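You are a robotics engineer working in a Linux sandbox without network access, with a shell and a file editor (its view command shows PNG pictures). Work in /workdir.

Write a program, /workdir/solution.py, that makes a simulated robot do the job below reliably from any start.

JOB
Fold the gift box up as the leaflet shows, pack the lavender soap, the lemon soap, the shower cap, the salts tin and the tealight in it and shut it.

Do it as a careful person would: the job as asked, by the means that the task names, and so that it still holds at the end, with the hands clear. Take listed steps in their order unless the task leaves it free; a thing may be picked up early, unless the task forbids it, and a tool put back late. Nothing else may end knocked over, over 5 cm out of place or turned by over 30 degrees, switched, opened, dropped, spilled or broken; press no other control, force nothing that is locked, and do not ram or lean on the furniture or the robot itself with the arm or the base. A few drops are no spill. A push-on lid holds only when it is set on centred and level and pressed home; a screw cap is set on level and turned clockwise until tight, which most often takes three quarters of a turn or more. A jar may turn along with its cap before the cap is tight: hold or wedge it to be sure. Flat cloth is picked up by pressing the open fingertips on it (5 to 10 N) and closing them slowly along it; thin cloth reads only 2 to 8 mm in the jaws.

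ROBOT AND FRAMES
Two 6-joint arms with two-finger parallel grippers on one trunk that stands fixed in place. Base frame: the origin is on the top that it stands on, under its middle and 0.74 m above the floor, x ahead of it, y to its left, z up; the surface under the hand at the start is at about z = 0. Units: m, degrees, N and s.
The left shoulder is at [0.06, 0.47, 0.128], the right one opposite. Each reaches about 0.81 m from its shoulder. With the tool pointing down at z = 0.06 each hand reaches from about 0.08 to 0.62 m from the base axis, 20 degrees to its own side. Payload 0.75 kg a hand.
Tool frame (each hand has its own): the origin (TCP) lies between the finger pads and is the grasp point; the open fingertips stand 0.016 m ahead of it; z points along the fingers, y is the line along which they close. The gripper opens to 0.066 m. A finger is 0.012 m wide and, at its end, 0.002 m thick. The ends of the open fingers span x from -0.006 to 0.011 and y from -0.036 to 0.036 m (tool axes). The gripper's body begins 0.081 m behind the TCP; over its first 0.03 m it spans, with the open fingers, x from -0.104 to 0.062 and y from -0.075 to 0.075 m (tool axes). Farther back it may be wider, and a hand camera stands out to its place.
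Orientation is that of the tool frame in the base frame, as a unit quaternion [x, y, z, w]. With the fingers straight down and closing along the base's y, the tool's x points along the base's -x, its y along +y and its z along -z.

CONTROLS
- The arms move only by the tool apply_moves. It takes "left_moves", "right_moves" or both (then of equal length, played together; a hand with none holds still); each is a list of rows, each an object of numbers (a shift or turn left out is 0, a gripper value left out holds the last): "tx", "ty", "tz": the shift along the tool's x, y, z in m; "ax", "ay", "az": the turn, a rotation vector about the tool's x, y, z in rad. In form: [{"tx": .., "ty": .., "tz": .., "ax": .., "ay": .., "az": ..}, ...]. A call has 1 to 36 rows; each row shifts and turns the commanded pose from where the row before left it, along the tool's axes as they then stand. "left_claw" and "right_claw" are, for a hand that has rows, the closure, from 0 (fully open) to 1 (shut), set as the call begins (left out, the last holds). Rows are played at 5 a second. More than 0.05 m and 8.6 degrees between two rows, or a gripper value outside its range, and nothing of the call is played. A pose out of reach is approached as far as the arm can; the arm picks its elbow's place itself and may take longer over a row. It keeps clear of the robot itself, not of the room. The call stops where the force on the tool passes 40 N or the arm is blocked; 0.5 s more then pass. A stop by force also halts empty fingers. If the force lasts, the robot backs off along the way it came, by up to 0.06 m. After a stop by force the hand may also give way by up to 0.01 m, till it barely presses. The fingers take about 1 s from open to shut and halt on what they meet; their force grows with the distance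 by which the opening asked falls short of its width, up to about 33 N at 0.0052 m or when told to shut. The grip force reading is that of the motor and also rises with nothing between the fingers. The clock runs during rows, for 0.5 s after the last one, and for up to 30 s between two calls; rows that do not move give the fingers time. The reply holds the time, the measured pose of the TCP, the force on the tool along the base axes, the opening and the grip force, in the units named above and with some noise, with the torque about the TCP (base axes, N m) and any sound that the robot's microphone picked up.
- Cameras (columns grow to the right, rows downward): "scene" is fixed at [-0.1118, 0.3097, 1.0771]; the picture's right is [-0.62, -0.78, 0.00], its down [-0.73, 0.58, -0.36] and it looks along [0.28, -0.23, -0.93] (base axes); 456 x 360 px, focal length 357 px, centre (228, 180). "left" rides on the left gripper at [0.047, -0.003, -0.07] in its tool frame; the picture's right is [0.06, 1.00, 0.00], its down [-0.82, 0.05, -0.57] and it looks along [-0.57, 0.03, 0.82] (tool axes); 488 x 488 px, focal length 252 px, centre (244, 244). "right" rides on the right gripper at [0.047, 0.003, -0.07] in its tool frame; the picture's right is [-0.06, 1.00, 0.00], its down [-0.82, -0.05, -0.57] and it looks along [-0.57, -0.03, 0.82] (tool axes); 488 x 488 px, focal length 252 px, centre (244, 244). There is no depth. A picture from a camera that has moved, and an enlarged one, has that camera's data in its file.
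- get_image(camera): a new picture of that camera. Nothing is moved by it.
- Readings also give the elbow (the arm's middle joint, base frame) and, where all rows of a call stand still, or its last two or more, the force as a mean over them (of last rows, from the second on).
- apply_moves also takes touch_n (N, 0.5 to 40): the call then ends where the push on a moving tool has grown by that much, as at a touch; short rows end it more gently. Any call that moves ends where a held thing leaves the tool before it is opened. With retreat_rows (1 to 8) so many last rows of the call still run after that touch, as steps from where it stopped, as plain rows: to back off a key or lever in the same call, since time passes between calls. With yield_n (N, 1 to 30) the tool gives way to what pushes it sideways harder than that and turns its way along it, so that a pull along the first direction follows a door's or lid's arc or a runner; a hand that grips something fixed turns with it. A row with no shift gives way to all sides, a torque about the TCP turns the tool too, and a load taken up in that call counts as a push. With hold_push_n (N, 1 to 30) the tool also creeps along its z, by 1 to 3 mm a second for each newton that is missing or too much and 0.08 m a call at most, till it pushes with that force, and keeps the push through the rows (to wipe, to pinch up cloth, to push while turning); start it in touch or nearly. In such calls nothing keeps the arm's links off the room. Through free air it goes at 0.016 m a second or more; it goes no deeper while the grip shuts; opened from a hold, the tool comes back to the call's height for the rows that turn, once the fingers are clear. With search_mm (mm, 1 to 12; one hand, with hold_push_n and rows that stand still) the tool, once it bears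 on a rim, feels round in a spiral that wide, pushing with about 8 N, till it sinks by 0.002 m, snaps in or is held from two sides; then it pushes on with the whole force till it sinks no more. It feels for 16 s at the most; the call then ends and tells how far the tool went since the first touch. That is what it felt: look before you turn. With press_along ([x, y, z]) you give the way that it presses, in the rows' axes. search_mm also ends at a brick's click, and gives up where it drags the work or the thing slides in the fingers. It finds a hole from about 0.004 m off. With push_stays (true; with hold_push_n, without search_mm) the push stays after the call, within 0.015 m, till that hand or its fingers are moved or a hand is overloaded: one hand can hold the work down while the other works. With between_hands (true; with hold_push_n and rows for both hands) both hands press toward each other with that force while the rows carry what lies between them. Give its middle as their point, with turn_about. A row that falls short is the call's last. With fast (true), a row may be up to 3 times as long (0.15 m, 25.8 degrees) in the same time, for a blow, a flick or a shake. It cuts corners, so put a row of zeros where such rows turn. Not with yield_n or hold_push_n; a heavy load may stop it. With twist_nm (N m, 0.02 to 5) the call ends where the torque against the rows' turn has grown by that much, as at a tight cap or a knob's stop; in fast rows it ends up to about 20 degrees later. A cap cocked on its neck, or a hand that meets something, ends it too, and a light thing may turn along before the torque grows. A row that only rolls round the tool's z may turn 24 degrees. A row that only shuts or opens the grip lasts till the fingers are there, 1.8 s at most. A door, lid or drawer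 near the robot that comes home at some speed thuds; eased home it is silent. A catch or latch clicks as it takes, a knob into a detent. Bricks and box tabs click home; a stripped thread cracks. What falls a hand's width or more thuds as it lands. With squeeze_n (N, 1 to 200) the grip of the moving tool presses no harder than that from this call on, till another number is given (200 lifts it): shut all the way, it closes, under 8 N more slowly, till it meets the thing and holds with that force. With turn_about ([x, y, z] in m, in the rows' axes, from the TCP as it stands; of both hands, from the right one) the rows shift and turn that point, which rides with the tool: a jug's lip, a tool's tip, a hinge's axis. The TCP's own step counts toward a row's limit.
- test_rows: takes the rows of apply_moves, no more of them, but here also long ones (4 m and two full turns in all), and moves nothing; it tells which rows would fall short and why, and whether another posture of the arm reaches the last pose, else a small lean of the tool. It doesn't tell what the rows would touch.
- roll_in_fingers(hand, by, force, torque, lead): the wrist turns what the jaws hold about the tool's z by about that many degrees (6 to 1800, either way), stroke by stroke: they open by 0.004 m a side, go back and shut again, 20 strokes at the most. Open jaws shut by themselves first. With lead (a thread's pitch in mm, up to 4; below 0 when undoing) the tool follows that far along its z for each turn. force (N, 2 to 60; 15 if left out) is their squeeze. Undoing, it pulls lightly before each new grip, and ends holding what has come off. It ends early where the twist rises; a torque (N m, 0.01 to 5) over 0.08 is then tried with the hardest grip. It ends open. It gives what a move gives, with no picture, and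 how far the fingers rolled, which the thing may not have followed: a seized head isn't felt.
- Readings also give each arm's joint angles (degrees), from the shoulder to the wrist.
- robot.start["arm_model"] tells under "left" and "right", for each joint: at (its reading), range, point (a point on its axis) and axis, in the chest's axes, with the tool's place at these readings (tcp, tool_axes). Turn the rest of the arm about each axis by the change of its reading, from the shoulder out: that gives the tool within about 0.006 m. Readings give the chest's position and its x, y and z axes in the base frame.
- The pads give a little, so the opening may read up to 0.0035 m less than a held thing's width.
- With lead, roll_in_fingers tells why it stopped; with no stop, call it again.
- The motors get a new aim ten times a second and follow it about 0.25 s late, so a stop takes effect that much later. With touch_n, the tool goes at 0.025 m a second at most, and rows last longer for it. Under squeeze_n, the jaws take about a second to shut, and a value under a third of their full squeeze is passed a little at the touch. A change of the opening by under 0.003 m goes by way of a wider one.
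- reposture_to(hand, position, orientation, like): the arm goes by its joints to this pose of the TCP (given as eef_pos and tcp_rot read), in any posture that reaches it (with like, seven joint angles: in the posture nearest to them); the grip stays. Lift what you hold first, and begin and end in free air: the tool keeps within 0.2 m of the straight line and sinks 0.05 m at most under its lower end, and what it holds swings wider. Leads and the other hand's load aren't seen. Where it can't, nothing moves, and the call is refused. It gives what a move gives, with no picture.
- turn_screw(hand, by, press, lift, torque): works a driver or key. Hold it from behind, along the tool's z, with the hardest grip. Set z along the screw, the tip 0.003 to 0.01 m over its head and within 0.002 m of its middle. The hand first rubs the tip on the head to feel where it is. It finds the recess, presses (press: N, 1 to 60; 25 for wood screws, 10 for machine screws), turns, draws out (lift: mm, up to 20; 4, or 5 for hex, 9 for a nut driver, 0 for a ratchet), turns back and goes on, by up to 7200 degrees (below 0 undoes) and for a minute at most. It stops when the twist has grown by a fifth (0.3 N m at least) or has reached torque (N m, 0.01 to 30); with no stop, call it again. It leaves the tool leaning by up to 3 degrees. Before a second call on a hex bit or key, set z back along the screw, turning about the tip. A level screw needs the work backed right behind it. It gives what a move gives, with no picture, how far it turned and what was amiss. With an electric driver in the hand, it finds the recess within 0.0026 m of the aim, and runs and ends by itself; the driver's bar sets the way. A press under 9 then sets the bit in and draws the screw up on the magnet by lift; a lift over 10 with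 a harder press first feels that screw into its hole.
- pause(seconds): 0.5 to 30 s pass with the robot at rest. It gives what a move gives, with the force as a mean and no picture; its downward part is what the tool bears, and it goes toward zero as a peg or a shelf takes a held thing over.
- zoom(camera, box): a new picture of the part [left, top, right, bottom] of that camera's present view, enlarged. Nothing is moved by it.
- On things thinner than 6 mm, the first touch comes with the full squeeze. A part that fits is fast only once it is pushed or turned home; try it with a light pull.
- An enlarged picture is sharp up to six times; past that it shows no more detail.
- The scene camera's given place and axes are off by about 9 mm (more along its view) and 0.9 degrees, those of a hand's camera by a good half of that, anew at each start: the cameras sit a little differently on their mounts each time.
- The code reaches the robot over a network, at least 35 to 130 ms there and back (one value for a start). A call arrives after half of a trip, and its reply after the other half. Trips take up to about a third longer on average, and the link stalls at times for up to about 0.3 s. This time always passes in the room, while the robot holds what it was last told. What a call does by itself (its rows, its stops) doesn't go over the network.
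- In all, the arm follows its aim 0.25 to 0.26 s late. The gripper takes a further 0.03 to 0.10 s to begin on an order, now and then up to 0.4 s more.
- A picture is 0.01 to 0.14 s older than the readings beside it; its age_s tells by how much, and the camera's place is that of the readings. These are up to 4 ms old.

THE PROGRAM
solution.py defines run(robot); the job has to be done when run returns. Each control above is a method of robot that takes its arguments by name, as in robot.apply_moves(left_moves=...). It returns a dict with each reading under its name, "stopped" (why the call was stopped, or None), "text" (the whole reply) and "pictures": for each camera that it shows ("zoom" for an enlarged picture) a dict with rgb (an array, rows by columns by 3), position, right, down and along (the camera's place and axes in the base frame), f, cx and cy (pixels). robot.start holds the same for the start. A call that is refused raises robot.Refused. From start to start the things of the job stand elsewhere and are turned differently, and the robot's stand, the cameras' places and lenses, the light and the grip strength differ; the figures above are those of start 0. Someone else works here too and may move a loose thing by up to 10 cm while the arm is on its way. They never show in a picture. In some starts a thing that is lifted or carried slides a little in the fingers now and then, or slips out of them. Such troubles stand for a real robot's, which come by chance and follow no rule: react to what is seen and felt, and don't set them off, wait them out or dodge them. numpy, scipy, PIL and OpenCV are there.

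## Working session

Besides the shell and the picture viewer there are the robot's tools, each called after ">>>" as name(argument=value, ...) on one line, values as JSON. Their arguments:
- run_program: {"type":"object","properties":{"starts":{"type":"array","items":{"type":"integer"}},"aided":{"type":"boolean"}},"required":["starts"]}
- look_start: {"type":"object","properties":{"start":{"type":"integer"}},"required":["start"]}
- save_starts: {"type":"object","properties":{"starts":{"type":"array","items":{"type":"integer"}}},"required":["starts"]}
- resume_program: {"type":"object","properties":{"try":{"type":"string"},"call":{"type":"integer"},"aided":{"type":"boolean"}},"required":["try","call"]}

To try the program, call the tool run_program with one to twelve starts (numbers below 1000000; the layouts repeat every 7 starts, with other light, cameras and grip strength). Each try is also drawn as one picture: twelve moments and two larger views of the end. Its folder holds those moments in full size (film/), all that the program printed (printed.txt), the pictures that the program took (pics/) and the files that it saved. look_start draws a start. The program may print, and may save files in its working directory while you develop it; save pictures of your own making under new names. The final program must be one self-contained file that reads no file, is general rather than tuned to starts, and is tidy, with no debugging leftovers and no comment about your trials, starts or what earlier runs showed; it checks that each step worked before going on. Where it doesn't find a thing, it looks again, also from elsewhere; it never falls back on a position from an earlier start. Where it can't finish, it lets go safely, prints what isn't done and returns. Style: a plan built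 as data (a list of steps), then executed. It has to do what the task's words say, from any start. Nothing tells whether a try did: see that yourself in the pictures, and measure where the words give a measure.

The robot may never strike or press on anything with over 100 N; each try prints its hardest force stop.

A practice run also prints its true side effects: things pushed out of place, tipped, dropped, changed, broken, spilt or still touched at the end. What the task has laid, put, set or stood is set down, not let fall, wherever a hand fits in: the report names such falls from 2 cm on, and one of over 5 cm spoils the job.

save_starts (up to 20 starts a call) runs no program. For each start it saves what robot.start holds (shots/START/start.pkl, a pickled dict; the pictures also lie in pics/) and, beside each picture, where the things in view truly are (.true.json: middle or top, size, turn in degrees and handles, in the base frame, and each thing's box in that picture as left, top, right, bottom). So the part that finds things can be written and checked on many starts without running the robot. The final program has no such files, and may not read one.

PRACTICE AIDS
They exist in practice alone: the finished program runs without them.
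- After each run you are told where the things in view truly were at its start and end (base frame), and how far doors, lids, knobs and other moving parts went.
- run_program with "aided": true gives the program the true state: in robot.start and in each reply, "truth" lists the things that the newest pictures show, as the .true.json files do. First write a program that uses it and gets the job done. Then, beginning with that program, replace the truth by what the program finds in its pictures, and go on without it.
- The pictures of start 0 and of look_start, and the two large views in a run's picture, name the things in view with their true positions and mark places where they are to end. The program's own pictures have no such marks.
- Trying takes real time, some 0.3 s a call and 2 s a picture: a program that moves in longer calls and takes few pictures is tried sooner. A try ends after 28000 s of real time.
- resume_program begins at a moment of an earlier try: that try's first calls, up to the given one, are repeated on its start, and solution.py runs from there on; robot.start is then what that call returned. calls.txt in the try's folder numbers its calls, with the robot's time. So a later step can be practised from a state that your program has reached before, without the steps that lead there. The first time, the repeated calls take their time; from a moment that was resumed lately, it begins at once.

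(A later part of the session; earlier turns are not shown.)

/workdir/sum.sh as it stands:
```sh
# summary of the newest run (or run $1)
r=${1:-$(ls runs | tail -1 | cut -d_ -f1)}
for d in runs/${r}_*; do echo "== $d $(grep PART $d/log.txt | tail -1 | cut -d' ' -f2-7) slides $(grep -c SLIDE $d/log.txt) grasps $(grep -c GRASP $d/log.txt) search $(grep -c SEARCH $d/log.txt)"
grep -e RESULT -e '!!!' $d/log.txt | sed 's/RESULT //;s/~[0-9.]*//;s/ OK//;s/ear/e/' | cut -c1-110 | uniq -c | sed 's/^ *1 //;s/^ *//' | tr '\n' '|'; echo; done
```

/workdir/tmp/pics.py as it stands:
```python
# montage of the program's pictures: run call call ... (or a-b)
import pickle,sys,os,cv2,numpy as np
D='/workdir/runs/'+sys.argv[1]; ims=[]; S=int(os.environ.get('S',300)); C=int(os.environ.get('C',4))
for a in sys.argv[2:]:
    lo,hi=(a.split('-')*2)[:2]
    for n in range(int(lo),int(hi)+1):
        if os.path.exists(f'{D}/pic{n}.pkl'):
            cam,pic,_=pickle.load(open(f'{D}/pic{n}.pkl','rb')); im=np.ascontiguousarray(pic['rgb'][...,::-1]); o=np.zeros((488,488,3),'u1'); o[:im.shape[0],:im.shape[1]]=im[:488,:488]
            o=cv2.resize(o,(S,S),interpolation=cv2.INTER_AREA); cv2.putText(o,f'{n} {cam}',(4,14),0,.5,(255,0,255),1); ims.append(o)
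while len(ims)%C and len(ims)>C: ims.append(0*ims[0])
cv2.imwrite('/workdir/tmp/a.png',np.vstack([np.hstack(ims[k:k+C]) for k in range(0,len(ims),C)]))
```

>>> run_program(starts=[19,21,23,18,20,24,26,22], aided=true)

```text
start 19: the program ran to its end; ended at 1471 s after 602 calls; force stops 0; side effects: none; picture: runs/086_start19/film.png
truly, at the start (base frame, m): gift box middle [0.124, 0.208, 0.002], turned 151.0 degrees; gift box inside top [0.123, 0.206, 0.003], turned 151.0 degrees; lemon soap middle [0.263, -0.229, 0.01], turned -5.0 degrees; shower cap middle [0.236, -0.352, 0.009], turned 2.0 degrees; salts tin middle [0.196, -0.109, 0.01], turned -120.0 degrees; tealight middle [0.018, -0.215, 0.009], turned -128.0 degrees; socket cup middle [0.32, -0.11, 0.018], turned -98.0 degrees; gift box left back ear middle [0.179, 0.043, 0.002], turned to 0.0 degrees (shut 90.0, open 0.0); gift box left side middle [0.236, 0.146, 0.002], turned to 0.0 degrees (shut 90.0, open 0.0); gift box left lid wing middle [0.113, -0.055, 0.002], turned to 0.0 degrees (shut 90.0, open 0.0); leaflet middle [0.462, 0.185, 0.133], turned -82.0 degrees; gift box back wall middle [0.067, 0.104, 0.002], turned to -0.0 degrees (shut 90.0, open 0.0); gift box left front ear middle [0.293, 0.249, 0.002], turned to -0.0 degrees (shut 90.0, open 0.0); gift box lid middle [0.012, 0.005, 0.002], turned to 0.0 degrees (shut 90.0, open 0.0); gift box front wall middle [0.181, 0.311, 0.002], turned to -0.0 degrees (shut 90.0, open 0.0); gift box lid flap middle [-0.04, -0.09, 0.002], turned to 0.0 degrees (shut 90.0, open 0.0)
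truly, at the end (base frame, m): gift box middle [0.197, 0.084, 0.002], turned 175.0 degrees; lavender soap middle [0.237, 0.034, 0.013], turned 86.0 degrees; gift box inside top [0.197, 0.083, 0.003], turned 175.0 degrees; lemon soap middle [0.148, 0.045, 0.013], turned 85.0 degrees; shower cap middle [0.239, 0.115, 0.012], turned -11.0 degrees; salts tin middle [0.16, 0.115, 0.013], turned -94.0 degrees; tealight middle [0.192, 0.041, 0.012], turned 160.0 degrees; leaflet middle [0.462, 0.185, 0.133], turned -82.0 degrees; gift box wall top middle [0.205, 0.173, 0.054], turned to 94.9 degrees (shut 90.0, open 0.0); gift box front wall middle [0.206, 0.176, 0.028], turned to 89.5 degrees (shut 90.0, open 0.0); gift box inner wall middle [0.205, 0.169, 0.028], turned to 84.3 degrees (shut 90.0, open 0.0); socket cup middle [0.32, -0.11, 0.018], turned -98.0 degrees
truly, parts that move: gift box left back ear turns from 90 (shut) to 0 (open) degrees: 0 at the start, -40.8 to 162.5 on the way, 90.1 at the end; gift box left side turns from 90 (shut) to 0 (open) degrees: 0 at the start, 0 to 149.8 on the way, 89.8 at the end; gift box left lid wing turns from 90 (shut) to 0 (open) degrees: 0 at the start, 0 to 168.6 on the way, 100.9 at the end; gift box back wall turns from 90 (shut) to 0 (open) degrees: -0 at the start, -0.3 to 90.5 on the way, 56 at the end; gift box left front ear turns from 90 (shut) to 0 (open) degrees: -0 at the start, -40.9 to 153.6 on the way, 89.6 at the end; gift box lid turns from 90 (shut) to 0 (open) degrees: 0 at the start, -4.3 to 77.1 on the way, 48.4 at the end; gift box front wall turns from 90 (shut) to 0 (open) degrees: -0 at the start, -0 to 90.5 on the way, 89.5 at the end; gift box lid flap turns from 90 (shut) to 0 (open) degrees: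 0 at the start, -0.1 to 119.4 on the way, 68.4 at the end
turn the four ears in: stopped in row 11 (right hand): the held thing left the tool; the commanded pose is now the measured one
fold the lid's wings and flap up: no free way for the left hand
fold the lid's wings and flap up: no free way for the left hand
The box is folded, packed and shut.

start 21: the program ran to its end; ended at 1436 s after 594 calls; force stops 2, the hardest at 42 N; side effects: none; picture: runs/086_start21/film.png
truly, at the start (base frame, m): gift box middle [0.054, 0.174, 0.002], turned 177.0 degrees; lavender soap middle [-0.007, -0.293, 0.01], turned -89.0 degrees; gift box inside top [0.054, 0.172, 0.003], turned 177.0 degrees; lemon soap middle [0.235, -0.161, 0.01], turned 27.0 degrees; shower cap middle [0.214, -0.365, 0.009], turned -2.0 degrees; salts tin middle [0.139, -0.264, 0.01], turned -96.0 degrees; tealight middle [0.06, -0.262, 0.009], turned -76.0 degrees; leaflet middle [0.428, 0.255, 0.133], turned -89.0 degrees; gift box left front ear middle [0.187, 0.285, 0.002], turned to -0.0 degrees (shut 90.0, open 0.0); socket cup middle [0.32, -0.11, 0.018], turned -98.0 degrees; gift box inner wall middle [0.062, 0.351, 0.002], turned to -0.0 degrees (shut 90.0, open 0.0); gift box wall top middle [0.061, 0.322, 0.002], turned to -0.0 degrees (shut 90.0, open 0.0); gift box left side middle [0.182, 0.168, 0.002], turned to 0.0 degrees (shut 90.0, open 0.0); gift box front wall middle [0.059, 0.292, 0.002], turned to -0.0 degrees (shut 90.0, open 0.0); gift box lid flap middle [0.038, -0.166, 0.002], turned to 0.0 degrees (shut 90.0, open 0.0); gift box left lid wing middle [0.161, -0.066, 0.002], turned to 0.0 degrees (shut 90.0, open 0.0)
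truly, at the end (base frame, m): gift box middle [0.203, 0.079, 0.002], turned 172.0 degrees; gift box inside top [0.203, 0.078, 0.003], turned 172.0 degrees; leaflet middle [0.428, 0.255, 0.133], turned -89.0 degrees; gift box wall top middle [0.215, 0.167, 0.055], turned to 86.4 degrees (shut 90.0, open 0.0); gift box front wall middle [0.216, 0.17, 0.028], turned to 89.5 degrees (shut 90.0, open 0.0); gift box inner wall middle [0.215, 0.163, 0.029], turned to 92.8 degrees (shut 90.0, open 0.0); gift box lid flap middle [0.214, 0.159, 0.026], turned to 85.3 degrees (shut 90.0, open 0.0)
truly, parts that move: gift box left front ear turns from 90 (shut) to 0 (open) degrees: -0 at the start, -27.9 to 152.5 on the way, 89.6 at the end; gift box inner wall turns from 90 (shut) to 0 (open) degrees: -0 at the start, -0 to 100.5 on the way, 92.8 at the end; gift box wall top turns from 90 (shut) to 0 (open) degrees: -0 at the start, -0 to 98 on the way, 86.4 at the end; gift box left side turns from 90 (shut) to 0 (open) degrees: 0 at the start, 0 to 146.7 on the way, 89.8 at the end; gift box front wall turns from 90 (shut) to 0 (open) degrees: -0 at the start, -0 to 90.6 on the way, 89.5 at the end; gift box lid flap turns from 90 (shut) to 0 (open) degrees: 0 at the start, -0.1 to 115.1 on the way, 85.3 at the end; gift box left lid wing turns from 90 (shut) to 0 (open) degrees: 0 at the start, 0 to 159.3 on the way, 93.3 at the end; gift box left back ear turns from 90 (shut) to 0 (open) degrees: 0 at the start, -27.9 to 163.3 on the way, 94 at the end
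fold both sides up: stopped in row 5 (left hand): the force on the tool passed its limit at 41 N (the readings are from after the stop); the commanded pose is now the measured one
fold the lid's wings and flap up: stopped in row 4 (left hand): the force on the tool passed its limit at 42 N (the readings are from after the stop); the commanded pose is now the measured one
The box is folded, packed and shut.

start 23: the program ran to its end; ended at 2028 s after 876 calls; force stops 0; side effects: none; picture: runs/086_start23/film.png
truly, at the start (base frame, m): gift box middle [0.076, 0.246, 0.002], turned 147.0 degrees; lavender soap middle [0.069, -0.32, 0.01], turned -84.0 degrees; gift box inside top [0.075, 0.245, 0.003], turned 147.0 degrees; lemon soap middle [0.124, -0.169, 0.01], turned 20.0 degrees; shower cap middle [0.216, -0.44, 0.009], turned -2.0 degrees; salts tin middle [0.205, -0.09, 0.01], turned -101.0 degrees; tealight middle [0.041, -0.141, 0.009], turned -80.0 degrees; leaflet middle [0.457, 0.246, 0.133], turned -92.0 degrees; gift box inner wall middle [0.172, 0.396, 0.002], turned to -0.0 degrees (shut 90.0, open 0.0); gift box left front ear middle [0.247, 0.276, 0.002], turned to -0.0 degrees (shut 90.0, open 0.0); gift box wall top middle [0.156, 0.371, 0.002], turned to -0.0 degrees (shut 90.0, open 0.0); gift box front wall middle [0.14, 0.346, 0.002], turned to -0.0 degrees (shut 90.0, open 0.0); socket cup middle [0.32, -0.11, 0.018], turned -98.0 degrees; gift box left side middle [0.184, 0.177, 0.002], turned to 0.0 degrees (shut 90.0, open 0.0)
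truly, at the end (base frame, m): leaflet middle [0.457, 0.246, 0.133], turned -92.0 degrees; gift box wall top middle [0.209, 0.179, 0.055], turned to 80.5 degrees (shut 90.0, open 0.0); gift box front wall middle [0.209, 0.182, 0.028], turned to 89.5 degrees (shut 90.0, open 0.0); gift box inner wall middle [0.209, 0.175, 0.03], turned to 98.6 degrees (shut 90.0, open 0.0); gift box lid flap middle [0.208, 0.171, 0.03], turned to 86.7 degrees (shut 90.0, open 0.0); socket cup middle [0.32, -0.11, 0.018], turned -98.0 degrees
truly, parts that move: gift box inner wall turns from 90 (shut) to 0 (open) degrees: -0 at the start, -2.6 to 100.6 on the way, 98.6 at the end; gift box left front ear turns from 90 (shut) to 0 (open) degrees: -0 at the start, -31.7 to 154.2 on the way, 89.6 at the end; gift box wall top turns from 90 (shut) to 0 (open) degrees: -0 at the start, -0 to 97.4 on the way, 80.5 at the end; gift box front wall turns from 90 (shut) to 0 (open) degrees: -0 at the start, -0 to 89.7 on the way, 89.5 at the end; gift box left side turns from 90 (shut) to 0 (open) degrees: 0 at the start, 0 to 147.9 on the way, 89.4 at the end; gift box left back ear turns from 90 (shut) to 0 (open) degrees: 0 at the start, -31.7 to 164 on the way, 90.1 at the end; gift box back wall turns from 90 (shut) to 0 (open) degrees: -0 at the start, -0.2 to 90.5 on the way, 87.7 at the end; gift box right side turns from 90 (shut) to 0 (open) degrees: 0 at the start, 0 to 153.9 on the way, 90 at the end
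fold both sides up: the flap does not come up
stand the front wall up and roll it over: the flap does not come up
The box is folded, packed and shut.

start 18: the program ran to its end; ended at 1126 s after 466 calls; force stops 0; side effects: none; picture: runs/086_start18/film.png
truly, at the start (base frame, m): gift box middle [0.229, -0.203, 0.002], turned -8.0 degrees; lavender soap middle [0.191, 0.353, 0.01], turned 120.0 degrees; gift box inside top [0.229, -0.201, 0.003], turned -8.0 degrees; lemon soap middle [0.132, 0.243, 0.01], turned -162.0 degrees; shower cap middle [0.236, 0.468, 0.009], turned -178.0 degrees; salts tin middle [0.221, 0.24, 0.01], turned 62.0 degrees; tealight middle [0.394, 0.271, 0.009], turned 116.0 degrees; gift box lid middle [0.261, 0.026, 0.002], turned to 0.0 degrees (shut 90.0, open 0.0); gift box right lid wing middle [0.378, 0.013, 0.002], turned to 0.0 degrees (shut 90.0, open 0.0); gift box back wall middle [0.245, -0.086, 0.002], turned to -0.0 degrees (shut 90.0, open 0.0); gift box lid flap middle [0.277, 0.133, 0.002], turned to 0.0 degrees (shut 90.0, open 0.0); gift box right back ear middle [0.372, -0.105, 0.002], turned to 0.0 degrees (shut 90.0, open 0.0); gift box left lid wing middle [0.145, 0.046, 0.002], turned to 0.0 degrees (shut 90.0, open 0.0); gift box left back ear middle [0.118, -0.068, 0.002], turned to 0.0 degrees (shut 90.0, open 0.0); gift box right side middle [0.355, -0.221, 0.002], turned to 0.0 degrees (shut 90.0, open 0.0); gift box left side middle [0.102, -0.185, 0.002], turned to 0.0 degrees (shut 90.0, open 0.0)
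truly, at the end (base frame, m): gift box wall top middle [0.193, -0.14, 0.055], turned to 80.8 degrees (shut 90.0, open 0.0); gift box inner wall middle [0.194, -0.136, 0.03], turned to 98.3 degrees (shut 90.0, open 0.0)
truly, parts that move: gift box lid turns from 90 (shut) to 0 (open) degrees: 0 at the start, -5.5 to 93.1 on the way, 93.1 at the end; gift box right lid wing turns from 90 (shut) to 0 (open) degrees: 0 at the start, 0 to 163.5 on the way, 89.8 at the end; gift box back wall turns from 90 (shut) to 0 (open) degrees: -0 at the start, -2.6 to 90.6 on the way, 88.2 at the end; gift box lid flap turns from 90 (shut) to 0 (open) degrees: 0 at the start, -0.1 to 120.3 on the way, 86.9 at the end; gift box right back ear turns from 90 (shut) to 0 (open) degrees: 0 at the start, -63 to 163.8 on the way, 94.3 at the end; gift box left lid wing turns from 90 (shut) to 0 (open) degrees: 0 at the start, 0 to 154.5 on the way, 91.4 at the end; gift box left back ear turns from 90 (shut) to 0 (open) degrees: 0 at the start, -46.4 to 161.7 on the way, 94.4 at the end; gift box right side turns from 90 (shut) to 0 (open) degrees: 0 at the start, 0 to 156.1 on the way, 90 at the end
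The box is folded, packed and shut.

start 20: the program ran to its end; ended at 1296 s after 565 calls; force stops 2, the hardest at 52 N; side effects: none; picture: runs/086_start20/film.png
truly, at the start (base frame, m): gift box middle [0.168, -0.202, 0.002], turned 2.0 degrees; lavender soap middle [0.17, 0.356, 0.01], turned 118.0 degrees; lemon soap middle [0.089, 0.291, 0.01], turned 177.0 degrees; shower cap middle [0.256, 0.416, 0.009], turned 179.0 degrees; salts tin middle [0.187, 0.232, 0.01], turned 62.0 degrees; tealight middle [0.293, 0.212, 0.009], turned 121.0 degrees; gift box right lid wing middle [0.278, 0.037, 0.002], turned to 0.0 degrees (shut 90.0, open 0.0); gift box right back ear middle [0.292, -0.08, 0.002], turned to 0.0 degrees (shut 90.0, open 0.0); gift box lid middle [0.161, 0.03, 0.002], turned to 0.0 degrees (shut 90.0, open 0.0); gift box back wall middle [0.165, -0.083, 0.002], turned to -0.0 degrees (shut 90.0, open 0.0); gift box lid flap middle [0.157, 0.138, 0.002], turned to 0.0 degrees (shut 90.0, open 0.0); gift box right side middle [0.296, -0.198, 0.002], turned to 0.0 degrees (shut 90.0, open 0.0); gift box left lid wing middle [0.043, 0.029, 0.002], turned to 0.0 degrees (shut 90.0, open 0.0); gift box left back ear middle [0.037, -0.088, 0.002], turned to 0.0 degrees (shut 90.0, open 0.0); socket cup middle [-0.02, 0.16, 0.018], turned 82.0 degrees; gift box left side middle [0.04, -0.206, 0.002], turned to 0.0 degrees (shut 90.0, open 0.0)
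truly, at the end (base frame, m): gift box middle [0.255, -0.021, 0.002], turned 3.0 degrees; lavender soap middle [0.202, 0.023, 0.013], turned 84.0 degrees; gift box inside top [0.255, -0.019, 0.003], turned 3.0 degrees; lemon soap middle [0.299, 0.022, 0.013], turned -88.0 degrees; shower cap middle [0.219, -0.053, 0.012], turned -177.0 degrees; salts tin middle [0.29, -0.055, 0.013], turned 126.0 degrees; tealight middle [0.253, 0.022, 0.012], turned 51.0 degrees; gift box lid flap middle [0.24, 0.295, 0.076], turned to 59.7 degrees (shut 90.0, open 0.0); gift box right lid wing middle [0.341, 0.209, 0.053], turned to 90.1 degrees (shut 90.0, open 0.0); gift box lid middle [0.244, 0.206, 0.032], turned to 8.3 degrees (shut 90.0, open 0.0); gift box left lid wing middle [0.148, 0.199, 0.053], turned to 92.2 degrees (shut 90.0, open 0.0); gift box wall top middle [0.26, -0.11, 0.055], turned to 81.0 degrees (shut 90.0, open 0.0); gift box inner wall middle [0.259, -0.106, 0.03], turned to 98.1 degrees (shut 90.0, open 0.0); gift box right front ear middle [0.332, -0.106, 0.028], turned to 89.6 degrees (shut 90.0, open 0.0)
truly, parts that move: gift box right lid wing turns from 90 (shut) to 0 (open) degrees: 0 at the start, 0 to 157.1 on the way, 90.1 at the end; gift box right back ear turns from 90 (shut) to 0 (open) degrees: 0 at the start, -68.2 to 165.1 on the way, 90 at the end; gift box lid turns from 90 (shut) to 0 (open) degrees: 0 at the start, -5.1 to 84.7 on the way, 8.3 at the end; gift box back wall turns from 90 (shut) to 0 (open) degrees: -0 at the start, -0.1 to 90.5 on the way, 7.3 at the end; gift box lid flap turns from 90 (shut) to 0 (open) degrees: 0 at the start, 0 to 115.4 on the way, 59.7 at the end; gift box right side turns from 90 (shut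) to 0 (open) degrees: 0 at the start, 0 to 157.8 on the way, 89.9 at the end; gift box left lid wing turns from 90 (shut) to 0 (open) degrees: 0 at the start, 0 to 162.2 on the way, 92.2 at the end; gift box left back ear turns from 90 (shut) to 0 (open) degrees: 0 at the start, -58.1 to 164.3 on the way, 90 at the end
fold the lid's wings and flap up: the flap does not come up
raise the back wall and shut the lid: stopped in row 23 (left hand): the force on the tool passed its limit at 41 N (the readings are from after the stop); the commanded pose is now the measured one
raise the back wall and shut the lid: stopped in row 5 (left hand): the force on the tool passed its limit at 52 N (the readings are from after the stop); the commanded pose is now the measured one
raise the back wall and shut the lid: there is no room for the fingers
raise the back wall and shut the lid: there is no room for the fingers
raise the back wall and shut the lid: there is no room for the fingers
raise the back wall and shut the lid: there is no room for the fingers
raise the back wall and shut the lid: there is no room for the fingers
raise the back wall and shut the lid: there is no room for the fingers
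Stopped (it did not work in 8 more tries). Not done: raise the back wall and shut the lid.

start 24: the program ran to its end; ended at 1233 s after 523 calls; force stops 0; side effects: none; picture: runs/086_start24/film.png
truly, at the start (base frame, m): gift box middle [0.202, -0.157, 0.002], turned -30.0 degrees; lavender soap middle [0.126, 0.351, 0.01], turned 108.0 degrees; gift box inside top [0.203, -0.155, 0.003], turned -30.0 degrees; lemon soap middle [0.159, 0.256, 0.01], turned -164.0 degrees; shower cap middle [0.273, 0.477, 0.009], turned 134.0 degrees; salts tin middle [0.063, 0.103, 0.01], turned 71.0 degrees; tealight middle [0.319, 0.234, 0.009], turned 76.0 degrees; gift box right front ear middle [0.254, -0.323, 0.002], turned to -0.0 degrees (shut 90.0, open 0.0); gift box right side middle [0.313, -0.221, 0.002], turned to 0.0 degrees (shut 90.0, open 0.0); gift box lid flap middle [0.373, 0.137, 0.002], turned to 0.0 degrees (shut 90.0, open 0.0); gift box inner wall middle [0.113, -0.31, 0.002], turned to -0.0 degrees (shut 90.0, open 0.0); gift box wall top middle [0.128, -0.285, 0.002], turned to -0.0 degrees (shut 90.0, open 0.0); gift box front wall middle [0.143, -0.259, 0.002], turned to -0.0 degrees (shut 90.0, open 0.0); gift box right back ear middle [0.372, -0.12, 0.002], turned to 0.0 degrees (shut 90.0, open 0.0); gift box left lid wing middle [0.218, 0.105, 0.002], turned to 0.0 degrees (shut 90.0, open 0.0); gift box lid middle [0.318, 0.043, 0.002], turned to 0.0 degrees (shut 90.0, open 0.0)
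truly, at the end (base frame, m): gift box wall top middle [0.247, -0.185, 0.055], turned to 81.7 degrees (shut 90.0, open 0.0); gift box front wall middle [0.247, -0.188, 0.028], turned to 89.5 degrees (shut 90.0, open 0.0); gift box inner wall middle [0.247, -0.181, 0.029], turned to 97.5 degrees (shut 90.0, open 0.0); gift box lid middle [0.257, -0.09, 0.053], turned to 93.4 degrees (shut 90.0, open 0.0); gift box right side middle [0.357, -0.107, 0.028], turned to 90.4 degrees (shut 90.0, open 0.0); gift box right lid wing middle [0.351, -0.102, 0.032], turned to 94.4 degrees (shut 90.0, open 0.0)
truly, parts that move: gift box right front ear turns from 90 (shut) to 0 (open) degrees: -0 at the start, -52 to 152.6 on the way, 89.6 at the end; gift box right side turns from 90 (shut) to 0 (open) degrees: 0 at the start, 0 to 152.8 on the way, 90.4 at the end; gift box lid flap turns from 90 (shut) to 0 (open) degrees: 0 at the start, 0 to 113.8 on the way, 86.4 at the end; gift box inner wall turns from 90 (shut) to 0 (open) degrees: -0 at the start, -0 to 99.8 on the way, 97.5 at the end; gift box wall top turns from 90 (shut) to 0 (open) degrees: -0 at the start, -0 to 97.9 on the way, 81.7 at the end; gift box front wall turns from 90 (shut) to 0 (open) degrees: -0 at the start, -0 to 90.5 on the way, 89.5 at the end; gift box right back ear turns from 90 (shut) to 0 (open) degrees: 0 at the start, -52 to 164.9 on the way, 90.5 at the end; gift box left lid wing turns from 90 (shut) to 0 (open) degrees: 0 at the start, 0 to 160.3 on the way, 89.4 at the end
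pack the five items: the lemon soap is not in the fingers
The box is folded, packed and shut.

start 26: the program ran to its end; ended at 1885 s after 802 calls; force stops 1, the hardest at 46 N; side effects: none; picture: runs/086_start26/film.png
truly, at the start (base frame, m): gift box middle [0.124, 0.208, 0.002], turned 151.0 degrees; lavender soap middle [0.123, -0.231, 0.01], turned -55.0 degrees; gift box inside top [0.123, 0.206, 0.003], turned 151.0 degrees; lemon soap middle [0.263, -0.229, 0.01], turned -5.0 degrees; shower cap middle [0.236, -0.352, 0.009], turned 2.0 degrees; salts tin middle [0.196, -0.109, 0.01], turned -120.0 degrees; tealight middle [0.018, -0.215, 0.009], turned -128.0 degrees; socket cup middle [0.32, -0.11, 0.018], turned -98.0 degrees; gift box left back ear middle [0.179, 0.043, 0.002], turned to 0.0 degrees (shut 90.0, open 0.0); gift box left side middle [0.236, 0.146, 0.002], turned to 0.0 degrees (shut 90.0, open 0.0); leaflet middle [0.462, 0.185, 0.133], turned -82.0 degrees; gift box left lid wing middle [0.113, -0.055, 0.002], turned to 0.0 degrees (shut 90.0, open 0.0); gift box left front ear middle [0.293, 0.249, 0.002], turned to -0.0 degrees (shut 90.0, open 0.0); gift box back wall middle [0.067, 0.104, 0.002], turned to -0.0 degrees (shut 90.0, open 0.0); gift box lid middle [0.012, 0.005, 0.002], turned to 0.0 degrees (shut 90.0, open 0.0); gift box front wall middle [0.181, 0.311, 0.002], turned to -0.0 degrees (shut 90.0, open 0.0)
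truly, at the end (base frame, m): gift box middle [0.128, -0.146, 0.002], turned -152.0 degrees; lavender soap middle [0.2, -0.187, 0.013], turned 118.0 degrees; gift box inside top [0.128, -0.148, 0.003], turned -152.0 degrees; lemon soap middle [0.565, -0.283, 0.01], turned 1.0 degrees; shower cap middle [0.206, 0.113, 0.009], turned 1.0 degrees; salts tin middle [0.126, 0.172, 0.01], turned 11.0 degrees; tealight middle [0.504, -0.185, 0.009], turned -175.0 degrees; gift box lid flap middle [0.283, -0.433, 0.022], turned to 66.9 degrees (shut 90.0, open 0.0); gift box right lid wing middle [0.155, -0.398, 0.022], turned to 93.5 degrees (shut 90.0, open 0.0); gift box left lid wing middle [0.327, -0.305, 0.022], turned to 82.1 degrees (shut 90.0, open 0.0); gift box lid middle [0.238, -0.35, 0.002], turned to -0.0 degrees (shut 90.0, open 0.0); gift box back wall middle [0.184, -0.25, 0.002], turned to 0.0 degrees (shut 90.0, open 0.0); gift box left back ear middle [0.24, -0.199, 0.027], turned to 67.9 degrees (shut 90.0, open 0.0); gift box right back ear middle [0.109, -0.263, 0.027], turned to 78.0 degrees (shut 90.0, open 0.0); leaflet middle [0.462, 0.185, 0.133], turned -82.0 degrees
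truly, parts that move: gift box left back ear turns from 90 (shut) to 0 (open) degrees: 0 at the start, -27.9 to 163.1 on the way, 67.9 at the end; gift box left side turns from 90 (shut) to 0 (open) degrees: 0 at the start, 0 to 146.8 on the way, 91.4 at the end; gift box left lid wing turns from 90 (shut) to 0 (open) degrees: 0 at the start, 0 to 158.7 on the way, 82.1 at the end; gift box left front ear turns from 90 (shut) to 0 (open) degrees: -0 at the start, -27.9 to 152.6 on the way, 89.6 at the end; gift box back wall turns from 90 (shut) to 0 (open) degrees: -0 at the start, -0.4 to 0.3 on the way, 0 at the end; gift box lid turns from 90 (shut) to 0 (open) degrees: 0 at the start, -0.1 to 0.8 on the way, -0 at the end; gift box front wall turns from 90 (shut) to 0 (open) degrees: -0 at the start, -0 to 90.6 on the way, 89.5 at the end; gift box inner wall turns from 90 (shut) to 0 (open) degrees: -0 at the start, -0 to 99.5 on the way, 95.2 at the end
pack the five items: stopped in row 9 (right hand): the held thing left the tool; the commanded pose is now the measured one
pack the five items: stopped in row 7 (left hand): the arm was blocked (hand on something outside); the commanded pose is now the measured one
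pack the five items: stopped in row 7 (right hand): the held thing left the tool; the commanded pose is now the measured one
pack the five items: stopped in row 12 (right hand): the held thing left the tool; the commanded pose is now the measured one
pack the five items: stopped in row 24 (right hand): the force on the tool passed its limit at 46 N (the readings are from after the stop); the commanded pose is now the measured one
Stopped (it did not work in 8 more tries). Not done: pack the five items; raise the back wall and shut the lid.

start 22: the program ran to its end; ended at 1260 s after 529 calls; force stops 0; side effects: none; picture: runs/086_start22/film.png
truly, at the start (base frame, m): gift box middle [0.151, -0.222, 0.002], turned 4.0 degrees; lavender soap middle [0.271, 0.378, 0.01], turned 110.0 degrees; gift box inside top [0.15, -0.22, 0.003], turned 4.0 degrees; lemon soap middle [0.108, 0.326, 0.01], turned -141.0 degrees; shower cap middle [0.199, 0.511, 0.009], turned 153.0 degrees; salts tin middle [0.151, 0.215, 0.01], turned 77.0 degrees; tealight middle [0.241, 0.302, 0.009], turned 86.0 degrees; gift box right front ear middle [0.287, -0.33, 0.002], turned to -0.0 degrees (shut 90.0, open 0.0); gift box inner wall middle [0.163, -0.399, 0.002], turned to -0.0 degrees (shut 90.0, open 0.0); gift box wall top middle [0.161, -0.37, 0.002], turned to -0.0 degrees (shut 90.0, open 0.0); gift box front wall middle [0.159, -0.34, 0.002], turned to -0.0 degrees (shut 90.0, open 0.0); gift box right side middle [0.278, -0.213, 0.002], turned to 0.0 degrees (shut 90.0, open 0.0); gift box left front ear middle [0.031, -0.348, 0.002], turned to -0.0 degrees (shut 90.0, open 0.0); gift box right back ear middle [0.27, -0.096, 0.002], turned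 to 0.0 degrees (shut 90.0, open 0.0)
truly, at the end (base frame, m): gift box wall top middle [0.164, -0.14, 0.055], turned to 81.4 degrees (shut 90.0, open 0.0); gift box inner wall middle [0.164, -0.136, 0.029], turned to 97.7 degrees (shut 90.0, open 0.0)
truly, parts that move: gift box right front ear turns from 90 (shut) to 0 (open) degrees: -0 at the start, -39.9 to 152.1 on the way, 89.6 at the end; gift box inner wall turns from 90 (shut) to 0 (open) degrees: -0 at the start, -0 to 109.3 on the way, 97.7 at the end; gift box wall top turns from 90 (shut) to 0 (open) degrees: -0 at the start, -0 to 97.3 on the way, 81.4 at the end; gift box front wall turns from 90 (shut) to 0 (open) degrees: -0 at the start, -0 to 90.5 on the way, 89.5 at the end; gift box right side turns from 90 (shut) to 0 (open) degrees: 0 at the start, 0 to 149.6 on the way, 89.7 at the end; gift box left front ear turns from 90 (shut) to 0 (open) degrees: -0 at the start, -13.3 to 151.7 on the way, 89.6 at the end; gift box right back ear turns from 90 (shut) to 0 (open) degrees: 0 at the start, -39.8 to 164.8 on the way, 89.5 at the end; gift box lid flap turns from 90 (shut) to 0 (open) degrees: 0 at the start, 0 to 116.4 on the way, 86.9 at the end
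The box is folded, packed and shut.
```

```bash
cd /workdir; sh sum.sh | cut -c1-900; n=$(grep -n "PART back crease" runs/086_start19/log.txt | head -1 | cut -d: -f1); tail -n +$n runs/086_start19/log.txt | cut -c1-150
```

```text
== runs/086_start18 lid tuck_lid 445 t1071 real1135 left slides 6 grasps 7 search 0
side+ 92.4 92.9|side- 90.8 90.1|front e+ 92.5 87.7|back e+ 87.8 87.7|front e- 88.2 88.5|back e- 87.7 87.8|front 48.6 48.8 top=47(47.3) inner=6(6.0)|front 90.3 89.6 top=81(80.2) inner=99(98.9)|flap 70.5 68.7|wing+ 97.2 96.7|wing- 92.0 91.6|back 21.1 0.0 lid=1(-0.9)|lid 28.6 29.2 back=47(90.5)|lid 79.6 93.1 back=100(88.2) back=100(88.2)|!!! The box is folded, packed and shut.|
== runs/086_start19 lid tuck_lid 581 t1413 real1520 right slides 17 grasps 12 search 2
side- 88.7 89.3|side+ 90.8 90.9|front e- 88.8 88.6|!!! turn the four es in: stopped in row 11 (right hand): the held thing left the tool; the commanded pose is n|back e- 87.7 87.9|front e+ 87.5 87.7|back e+ 88.4 87.2|front 52.1 51.1 top=46(50.1) inner=6(4.6)|front 90.9 89.5 top=81(81.1) inner=99(98.0)|wing- 95.8 95.4|2 !!! fold the lid's wings and flap up: no free way for the left hand|wing+ 95.6 96.1|flap 67.4 66.0|wing- 103.0 101.2|back 19.9 21.0 lid=0(-0.0)|lid 28.9 29.6 back=47(21.0)|lid 79.2 50.9 back=100(62.9) back=100(62.9)|!!! The box is folded, packed and shut.|
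== runs/086_start20 back crease_back 544 t1250 real1349 left slides 8 grasps 8 search 1
side+ 93.0 94.0|side- 92.2 92.1|front e+ 92.9 88.1|back e+ 86.7 86.3|front e- 88.5 88.0|back e- 87.9 88.3|front 50.8 51.0 top=48(52.8) inner=6(1.5)|front 90.3 89.6 top=81(80.0) inner=99(99.1)|wing+ 93.1 93.1|flap 68.0 65.8|!!! fold the lid's wings and flap up: the flap does not come up|wing- -1.3 0.1 NOT DONE|wing- 93.2 92.4|back 21.1 0.0 lid=-1(-0.9)|lid 30.9 29.6 back=45(45.9)|!!! raise the back wall and shut the lid: stopped in row 23 (left hand): the force on the tool passed its limi|!!! raise the back wall and shut the lid: stopped in row 5 (left hand): the force on the tool passed its limit|lid 9.3 8.2 back=-1(1.2) back=-1(1.2) NOT DONE|back 6.7 7.3 lid=9(8.3) NOT DONE|6 !!! raise the back wall and shut the lid: there is no room for the fingers|!!! Stopped (it did not work in 8 more tries). Not done: raise the back wall and shut the lid.|
== runs/086_start21 lid tuck_lid 571 t1366 real1454 right slides 12 grasps 9 search 0
!!! fold both sides up: stopped in row 5 (left hand): the force on the tool passed its limit at 41 N (the read|side- -0.7 0.0 NOT DONE|side- 86.5 87.2|side+ 93.0 92.7|front e- 87.4 87.4|back e- 88.4 88.4|front e+ 87.2 88.0|back e+ 89.0 87.9|front 48.1 48.6 top=48(48.9) inner=7(6.6)|front 87.9 89.6 top=81(80.0) inner=99(99.1)|wing+ 96.2 96.3|!!! fold the lid's wings and flap up: stopped in row 4 (left hand): the force on the tool passed its limit at |wing- -0.5 0.5 NOT DONE|wing- 95.7 94.7|flap 67.0 65.6|back 19.9 0.0 lid=0(-0.0)|lid 29.5 29.0 back=45(90.5)|lid 40.4 55.7 back=64(59.6) back=64(59.6) NOT DONE|lid 91.2 94.4 back=89(87.7) back=89(87.7)|!!! The box is folded, packed and shut.|
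== runs/086_start22 lid tuck_lid 508 t1203 real1263 left slides 10 grasps 8 search 0
side+ 88.2 89.1|side- 86.8 87.4|front e+ 87.4 87.3|front e- 86.7 87.1|back e+ 87.6 87.5|back e- 88.6 88.4|front 51.0 50.8 top=46(42.5) inner=7(12.2)|front 90.8 89.5 top=81(80.7) inner=99(98.4)|flap 68.1 66.5|wing- 98.2 96.5|wing+ 97.1 96.9|back 19.4 0.0 lid=0(-0.0)|lid 30.0 31.3 back=47(46.5)|lid 94.1 92.9 back=86(87.7) back=86(87.7)|!!! The box is folded, packed and shut.|
== runs/086_start23 lid tuck_lid 855 t1972 real2060 right slides 25 grasps 12 search 0
side- 87.4 87.7|!!! fold both sides up: the flap does not come up|side+ -0.2 0.2 NOT DONE|side+ 91.2 91.8|front e- 88.2 88.7|back e- 87.4 87.5|front e+ 87.6 87.7|back e+ 88.1 88.3|!!! stand the front wall up and roll it over: the flap does not come up|front -2.8 0.1 top=-2(0.0) inner=4(-0.0) NOT DONE|front -2.1 0.1 top=26(4.3) inner=-18(1.1) NOT DONE|front -1.2 0.1 top=25(5.5) inner=-18(0.9) NOT DONE|front -0.1 0.0 top=23(7.2) inner=-17(1.0) NOT DONE|front -1.2 0.0 top=29(13.8) inner=-13(1.4) NOT DONE|front 38.3 39.0 top=50(51.9) inner=9(6.3)|front 90.3 89.6 top=81(80.0) inner=99(99.2)|wing- 96.2 95.0|wing+ 96.2 96.2|flap 67.7 67.1|back 19.5 20.6 lid=1(-0.8)|lid 28.1 28.8 back=46(90.5)|lid 91.1 93.2 back=89(87.7) back=89(87.7)|!!! The box is folded, packed and shut.|
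== runs/086_start24 lid tuck_lid 502 t1176 real1242 left slides 8 grasps 9 search 1
side+ 90.3 91.1|side- 87.8 88.2|front e- 87.6 87.7|back e- 88.7 88.6|front e+ 87.4 87.7|back e+ 87.8 87.7|front 51.3 50.5 top=46(45.7) inner=5(6.4)|front 89.6 89.5 top=81(80.8) inner=99(98.3)|flap 66.7 64.9|wing- 96.7 94.9|wing+ 94.7 94.7|!!! pack the five items: the lemon soap is not in the fingers|back 20.5 21.2 lid=0(-0.9)|lid 30.7 29.8 back=45(46.1)|lid 90.8 93.4 back=89(87.8) back=89(87.8)|!!! The box is folded, packed and shut.|
== runs/086_start26 lavender soap pack 787 t1849 real2006 slides 26 grasps 23 search 4
side- 86.9 87.5|side+ 91.2 91.5|front e- 87.9 87.7|back e- 89.3 89.5|front e+ 88.3 87.5|back e+ 87.9 88.1|front 52.9 51.0 top=45(49.4) inner=5(3.7)|front 93.1 89.5 top=81(80.9) inner=99(98.2)|flap 69.8 67.4|wing- 94.2 94.0|wing+ 92.6 93.8|!!! pack the five items: stopped in row 9 (right hand): the held thing left the tool; the commanded pose is no|!!! pack the five items: stopped in row 7 (left hand): the arm was blocked (hand on something outside); the co|!!! pack the five items: stopped in row 7 (right hand): the held thing left the tool; the commanded pose is no|!!! pack the five items: stopped in row 12 (right hand): the held thing left the tool; the commanded pose is n|!!! pack the five items: stopped in row 24 (right hand): the force on the tool passed its limit at 46 N (the r|!!! Stopped (it did not work in 8 more tries). Not done: pack the five items; raise the back wall and shut
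PART back crease_back 546 t1319 real1407 right box 199 74 172 e(3 -1 -0.1)
  547 l t1321 at -37 -32 20 err 1.1 -1.8 -1.4 F 2 0 11 w0.0    
  548 l t1322 at -37 -31 20 err 0.8 -1.4 -1.3 F 0 1 6 w0.0    
  549 r t1325 at 97 206 32 err 0 0.5 0.5 F 0 1 0 w26.3    
  550 r t1327 at 97 204 32 err -0.4 -1.4 0.9 F 0 0 2 w2.0    
  551 r t1330 at 99 124 115 err 1.3 0.1 -0.6 F 1 0 -5 w1.9    
  551 l t1330 at -38 -31 20 err 0.3 -1 -0.6 F 1 -1 14 w0.0    
  553 r t1337 at 96 181 77 err -1.7 -2.4 1.7 F -2 -5 -1 w2.2    
  554 r t1338 at 97 185 76 err -0.4 1.8 0.5 F 0 0 0 w26.0    
  555 r t1340 at 99 173 137 err 1.6 1.6 1.7 F -1 3 -1 w26.0    
 * 556 right x1 0.93 box 199 75 172 e(3 0 -0.7) front ear+=84~3(89.6) wing+=90~1(89.1) 4s
RESULT back 19.9~1.6 21.0 lid=0(-0.0) OK
 * 557 scene x1 0.97 box 199 73 173 e(3 -2 -0.5) front ear+=84~3(89.6) 0s
  558 l t1347 at -39 -31 55 err -0.6 -0.7 -0.7 F 0 0 -1 w0.0    
  559 r t1350 at -32 344 124 err 2.6 0 -2.4 F -3 -1 0 w0.6    
  560 l t1358 at 37 -27 62 err -0.9 0 -1.3 F -2 3 -1 w0.0    
 * 561 right x1 0.93 box 199 74 172 e(3 -1 -0.7) 0s
PART lid raise_lid 561 t1358 real1453 right box 199 74 172 e(3 -1 -0.7)
  562 l t1360 at 38 -29 28 err 0.2 -2.3 -0.6 F -1 3 3 w0.0    
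  563 l t1362 at 38 -29 27 err 0.3 -2.4 -0.9 F 0 1 10 w0.0    
  564 r t1364 at -35 294 72 err 0 -0.8 -0.3 F -1 0 -2 w0.6    
  564 l t1364 at 38 -29 27 err 0.2 -2.1 -1.1 F -1 2 19 w0.0    
  565 r t1368 at -36 61 191 err -0.6 0.2 3.9 F 1 2 0 w0.6    
  566 l t1371 at -34 -109 71 err 1 0.2 -0.6 F 2 -1 0 w0.0    
  567 l t1373 at -35 -109 72 err 0.3 0.1 0 F 0 1 0 w65.4    
 * 568 left x1 0.85 box 199 75 173 e(3 0 -0.3) back=88~3() lid=16~5(13.0) 4s
  569 l t1379 at -36 -107 73 err 0 0.2 0.4 F -1 0 -1 w0.2    
  570 l t1381 at -34 -98 36 err 0.4 -0.3 -0.9 F 2 -1 0 w0.2    
  571 r t1384 at -36 -10 120 err -0.5 0.4 5.3 F 0 2 -1 w0.6    
  573 r t1393 at -33 240 167 err 1.7 -0.1 -0.5 F 0 -4 0 w0.6    
  574 l t1395 at -33 -110 70 err 1.8 -1 -2.3 F 0 0 -2 w0.2    
  575 l t1396 at -34 -109 70 err 0.8 0.4 -1.7 F 2 -1 -1 w65.8    
 * 576 left x1 0.86 box 199 76 173 e(3 -1 -0.7) lid=29~2(29.6) 4s
  577 l t1403 at -37 -107 72 err -0.2 0 0.1 F 0 0 -2 w0.2    
RESULT lid 28.9~2.2 29.6 back=47(21.0) OK
 * 578 scene x1 0.97 box 199 76 173 e(3 -1 -0.8) 0s
  579 r t1407 at -37 198 106 err 0.9 -0.1 0.6 F -1 1 0 w66.2    
  580 l t1413 at -34 -111 70 err 0.9 0.1 1.4 F 0 0 1 w0.2    
 * 581 right x1 0.82 box 198 76 174 e(2 -1 -0.3) 0s
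PART lid tuck_lid 581 t1413 real1520 right box 198 76 174 e(2 -1 -0.3)
  582 l t1416 at -35 -100 32 err -0.2 0 -2.4 F 0 -2 -1 w0.2    
  583 r t1420 at -39 69 63 err -1.3 -0.8 5.3 F 2 7 3 w66.2    
  584 l t1422 at -34 -139 132 err 0.8 0 -2.2 F 0 0 -2 w0.2    
  585 l t1424 at -36 -139 133 err -0.6 -0.1 -1 F -2 0 -2 w65.4    
 * 586 left x1 0.92 box 198 77 174 e(2 -2 -0.1) lid=57~1(58.1) 1s
  587 l t1427 at -35 -138 133 err 0.3 0.5 -1.1 F -1 1 -1 w0.1    
  588 l t1429 at -34 -80 131 err 0.7 -1.7 -1.8 F 0 -2 0 w0.1    
  589 l t1431 at -36 -68 117 err -0.6 -0.7 -0.1 F 1 -6 4 w0.1    
  589 r t1431 at -39 68 64 err -1.4 -1.4 7.8 F 1 5 2 w66.2    
  590 l t1434 at -35 -81 56 err -0.3 0 -1.2 F -1 -3 1 w0.1    
  590 r t1434 at -40 65 47 err -2.3 -3.6 9.5 F -1 4 5 w66.2    
  591 l t1436 at -34 -95 64 err 1 -1.2 -2.6 F -2 2 -2 w0.1    
  592 l t1438 at -33 -60 109 err 1.8 -0.4 -1.1 F 1 -1 0 w0.1    
  593 l t1440 at -41 -48 92 err -5.2 11.1 31 F 2 6 31 w0.1    
  593 r t1440 at -39 65 47 err -0.9 -3.3 8.7 F -1 1 1 w66.2    
  594 r t1442 at -37 105 99 err 0.6 -0.2 1.2 F -2 -3 0 w66.2    
  596 l t1453 at -34 -131 147 err 0.8 0.3 -2.9 F 0 1 -2 w0.1    
  597 l t1455 at -35 -132 149 err -0.2 0.1 -1.5 F -1 0 -2 w66.2    
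 * 598 left x1 0.74 box 199 82 175 e(2 -2 -0.3) top=78~3(94.9) back=100~1(62.9) lid=79~1(50.9) flap=87~3(68.5) 3s
  599 l t1460 at -36 -125 150 err 0 0.9 -0.6 F -2 2 -1 w0.1    
RESULT lid 79.2~0.7 50.9 back=100(62.9) back=100(62.9) OK
!!! The box is folded, packed and shut.
  600 r t1462 at -36 110 171 err 0.3 -0.2 3 F 0 0 -2 w66.2    
  601 l t1467 at -68 -398 259 err -1.5 -2 -3.2 F -1 0 0 w0.1    
  602 r t1470 at -149 542 261 err 3.6 2.1 -1 F -1 0 -2 w66.2    
```

```bash
cd /workdir; ls runs/086_start19/film | head -20; S=400 C=3 python3 tmp/pics.py 086_start19 568 576 581 586 598; for r in 086_start22 086_start23 086_start21 086_start20; do n=$(grep -n "PART lid tuck" runs/$r/log.txt | head -1 | cut -d: -f1); tail -n +$n runs/$r/log.txt | head -22 | cut -c1-130 | grep -v "w65\.[0-9] *$" ; done
```

```text
00_0s.png
01_104s.png
02_345s.png
03_490s.png
04_649s.png
05_831s.png
06_987s.png
07_1067s.png
08_1172s.png
09_1221s.png
10_1311s.png
11_1471s.png
PART lid tuck_lid 508 t1203 real1263 left box 164 -54 -1 e(0 -4 -0.3)
  509 r t1206 at 39 -98 37 err 3.7 2.2 2.6 F -2 -2 1 w0.0    
  510 l t1210 at 39 69 58 err 1 -0.7 0.4 F -1 5 1 w66.1    
  511 r t1212 at 35 -139 133 err -0.2 0.5 -0.9 F 0 -1 -2 w0.0    
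  512 r t1214 at 35 -138 134 err 0.5 1.1 -0.3 F 0 2 -2 w66.0    
 * 513 right x1 0.90 box 166 -54 -1 e(2 -3 -0.3) 0s
  514 r t1216 at 32 -139 133 err -0.5 0.8 -0.1 F 2 1 0 w0.0    
  515 r t1218 at 33 -86 113 err -2.1 -0.2 -2.8 F -2 -2 0 w0.0    
  516 r t1221 at 36 -71 103 err 0.5 1.7 1.8 F 0 -4 1 w0.0    
  516 l t1221 at 39 68 59 err 1 -1 3.1 F -1 3 2 w66.1    
  517 r t1224 at 38 -79 57 err 2.5 2.2 0.1 F 0 -4 0 w0.0    
  517 l t1224 at 40 68 45 err 1.9 -0.5 3.1 F 0 4 5 w66.1    
  518 r t1225 at 37 -92 67 err 1.6 1 -0.7 F -1 2 -1 w0.0    
  519 r t1228 at 35 -59 110 err -0.2 0.6 0 F 0 -2 -2 w0.0    
  520 r t1230 at 36 -61 55 err 1 -0.8 -5.2 F 0 1 -1 w0.0    
  520 l t1230 at 40 68 38 err 1.5 -1.3 -0.3 F 1 -1 0 w66.1    
  521 l t1232 at 37 106 98 err -1.4 1.3 0.7 F 1 -2 0 w66.1    
  523 r t1243 at 35 -130 148 err 0.1 1.2 -2 F 1 2 -2 w0.0    
 * 525 right x1 0.96 box 167 -54 -2 e(2 -2 -0.6) lid=94~3(92.9) 2s
  526 r t1249 at 35 -130 152 err 0.2 1.1 0.5 F 1 1 0 w0.1    
RESULT lid 94.1~3.2 92.9 back=86(87.7) back=86(87.7) OK
PART lid tuck_lid 855 t1972 real2060 right box 199 94 174 e(1 2 0.1)
  856 l t1975 at -40 -101 36 err -5.2 -1 1.7 F 1 -1 0 w0.0    
  858 l t1981 at -38 -137 139 err -2.7 1.6 4.4 F 0 1 -1 w0.0    
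  859 l t1983 at -38 -138 137 err -2.5 0.6 2.7 F -1 1 0 w66.3    
 * 860 left x1 0.79 box 200 93 174 e(2 0 0.1) lid=58~2(57.1) 0s
  861 l t1985 at -37 -140 136 err -2.5 0.5 2.4 F 0 0 -1 w0.2    
  862 l t1987 at -36 -80 128 err -1.4 -0.3 -1.1 F 0 -2 1 w0.2    
  863 l t1989 at -37 -68 114 err -2 0.3 0.4 F 2 -5 0 w0.2    
  864 l t1992 at -39 -82 57 err -4 -0.7 0.3 F -2 -3 2 w0.2    
  865 l t1994 at -37 -94 66 err -1.7 -1 -0.7 F -1 1 0 w0.2    
  866 l t1996 at -37 -59 110 err -1.7 0.4 0.3 F 2 -1 -1 w0.2    
  867 l t1998 at -36 -64 55 err -1.1 -3.9 -5.1 F 0 1 0 w0.2    
  870 l t2011 at -40 -129 154 err -4.6 2.8 4.2 F -2 1 -2 w0.2    
 * 872 left x1 0.96 box 200 91 174 e(1 0 0.6) lid=91~1(93.2) 2s
  873 l t2017 at -35 -133 152 err -1.8 1.6 1.3 F -1 1 -2 w0.1    
RESULT lid 91.1~0.8 93.2 back=89(87.7) back=89(87.7) OK
PART lid tuck_lid 545 t1285 real1367 right box 203 78 172 e(2 3 0.6)
  546 l t1288 at -36 -101 36 err -0.6 -0.2 1.1 F -1 0 0 w0.0    
  548 l t1294 at -36 -139 138 err -0.6 0.1 2.7 F 0 0 0 w0.0    
 * 550 left x1 0.78 box 204 78 172 e(3 0 0.2) lid=60~3(57.2) 1s
  551 l t1298 at -34 -140 135 err 0 -0.5 0.7 F 1 0 0 w0.1    
  552 l t1300 at -36 -85 125 err -1 -1.4 -1.1 F -2 0 2 w0.1    
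  553 l t1303 at -37 -71 111 err -1.8 0 1.6 F 1 -4 2 w0.1    
  554 l t1305 at -32 -82 58 err 2.7 0 0.3 F 0 -3 0 w0.1    
  554 r t1305 at -40 66 48 err -2.4 -2.7 8.4 F 1 3 0 w66.0    
  555 l t1307 at -34 -95 69 err 1.1 -1.4 1.6 F 0 0 -1 w0.1    
  556 l t1309 at -34 -60 110 err 1 -0.4 -0.1 F -1 -1 0 w0.1    
  557 l t1311 at -32 -61 61 err 3.3 -1.2 1.6 F 1 -1 8 w0.1    
  560 l t1324 at -37 -132 151 err -1.9 -0.1 1.2 F -1 -1 -1 w0.1    
  561 l t1326 at -36 -132 150 err -0.6 -0.6 0.2 F -1 0 -1 w66.0    
 * 562 left x1 0.94 box 206 78 172 e(4 -1 0.2) back=90~7(59.6) lid=90~7(55.9) flap=87~3(31.0) 3s
  563 l t1330 at -33 -133 148 err 0 -1.8 -1.4 F 1 0 -2 w0.0    
PEEK lid
PART lid tuck_lid 533 t1218 real1322 left box 254 -25 2 e(1 0 1.1)
  534 r t1222 at 34 -100 31 err -0.7 0.6 -2.4 F 0 -2 -1 w0.0    
  535 l t1224 at 45 235 26 err 7.1 166.3 -32.2 F 1 -3 3 w64.7 stopped in row 5 (left hand): the force on the tool passed its limit
!!! raise the back wall and shut the lid: stopped in row 5 (left hand): the force on the tool passed its limit at 52 N (the readin
  536 l t1226 at 44 237 95 err -1.7 1.3 -1 F 0 -1 -1 w63.2    
  537 r t1228 at 32 -97 104 err -4.3 2.4 1.8 F -1 0 -2 w0.0    
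PEEK lid
  538 r t1234 at 31 -447 263 err -0.5 -0.4 0.4 F 1 -1 1 w0.0    
  539 l t1238 at -2 270 185 err -2.2 2.4 -1.6 F 0 0 -3 w66.2    
 * 540 left x1 0.92 box 256 -23 3 e(-1 0 0.9) lid=9~2(8.2) flap=65~3(59.7) 3s
RESULT lid 9.3~2.3 8.2 back=-1(1.2) back=-1(1.2) NOT DONE
 * 541 scene x1 0.96 box 256 -25 4 e(-1 -2 2.0) flap=65~3(59.7) 0s
  542 l t1244 at 96 201 72 err -1.2 -0.2 -0.1 F -2 3 -1 w25.9    
  543 r t1250 at -41 -27 59 err -3.3 2.6 2.5 F -2 -4 -2 w0.0    
 * 544 left x1 0.94 box 257 -24 3 e(0 -1 0.7) top=74~3(81.0) front ear+=82~3(89.6) wing+=91~1(90.2) 0s
PART back crease_back 544 t1250 real1349 left box 257 -24 3 e(0 -1 0.7)
  545 r t1252 at -42 -31 21 err -3.9 -0.9 -0.4 F -2 -2 4 w0.0    
  546 r t1254 at -42 -31 20 err -3.7 -0.6 -0.6 F -4 -6 15 w0.0    
  547 l t1255 at 96 202 37 err -1.8 0.4 -1 F -1 0 -1 w25.9    
  548 l t1257 at 97 202 37 err -0.8 0.3 -0.8 F -1 0 0 w1.6    
  549 l t1261 at 97 124 112 err -0.6 0.6 -3.9 F -1 8 -6 w1.6    
  549 r t1261 at -41 -30 21 err -2.9 -0.4 -0.3 F 0 2 16 w0.0    
```

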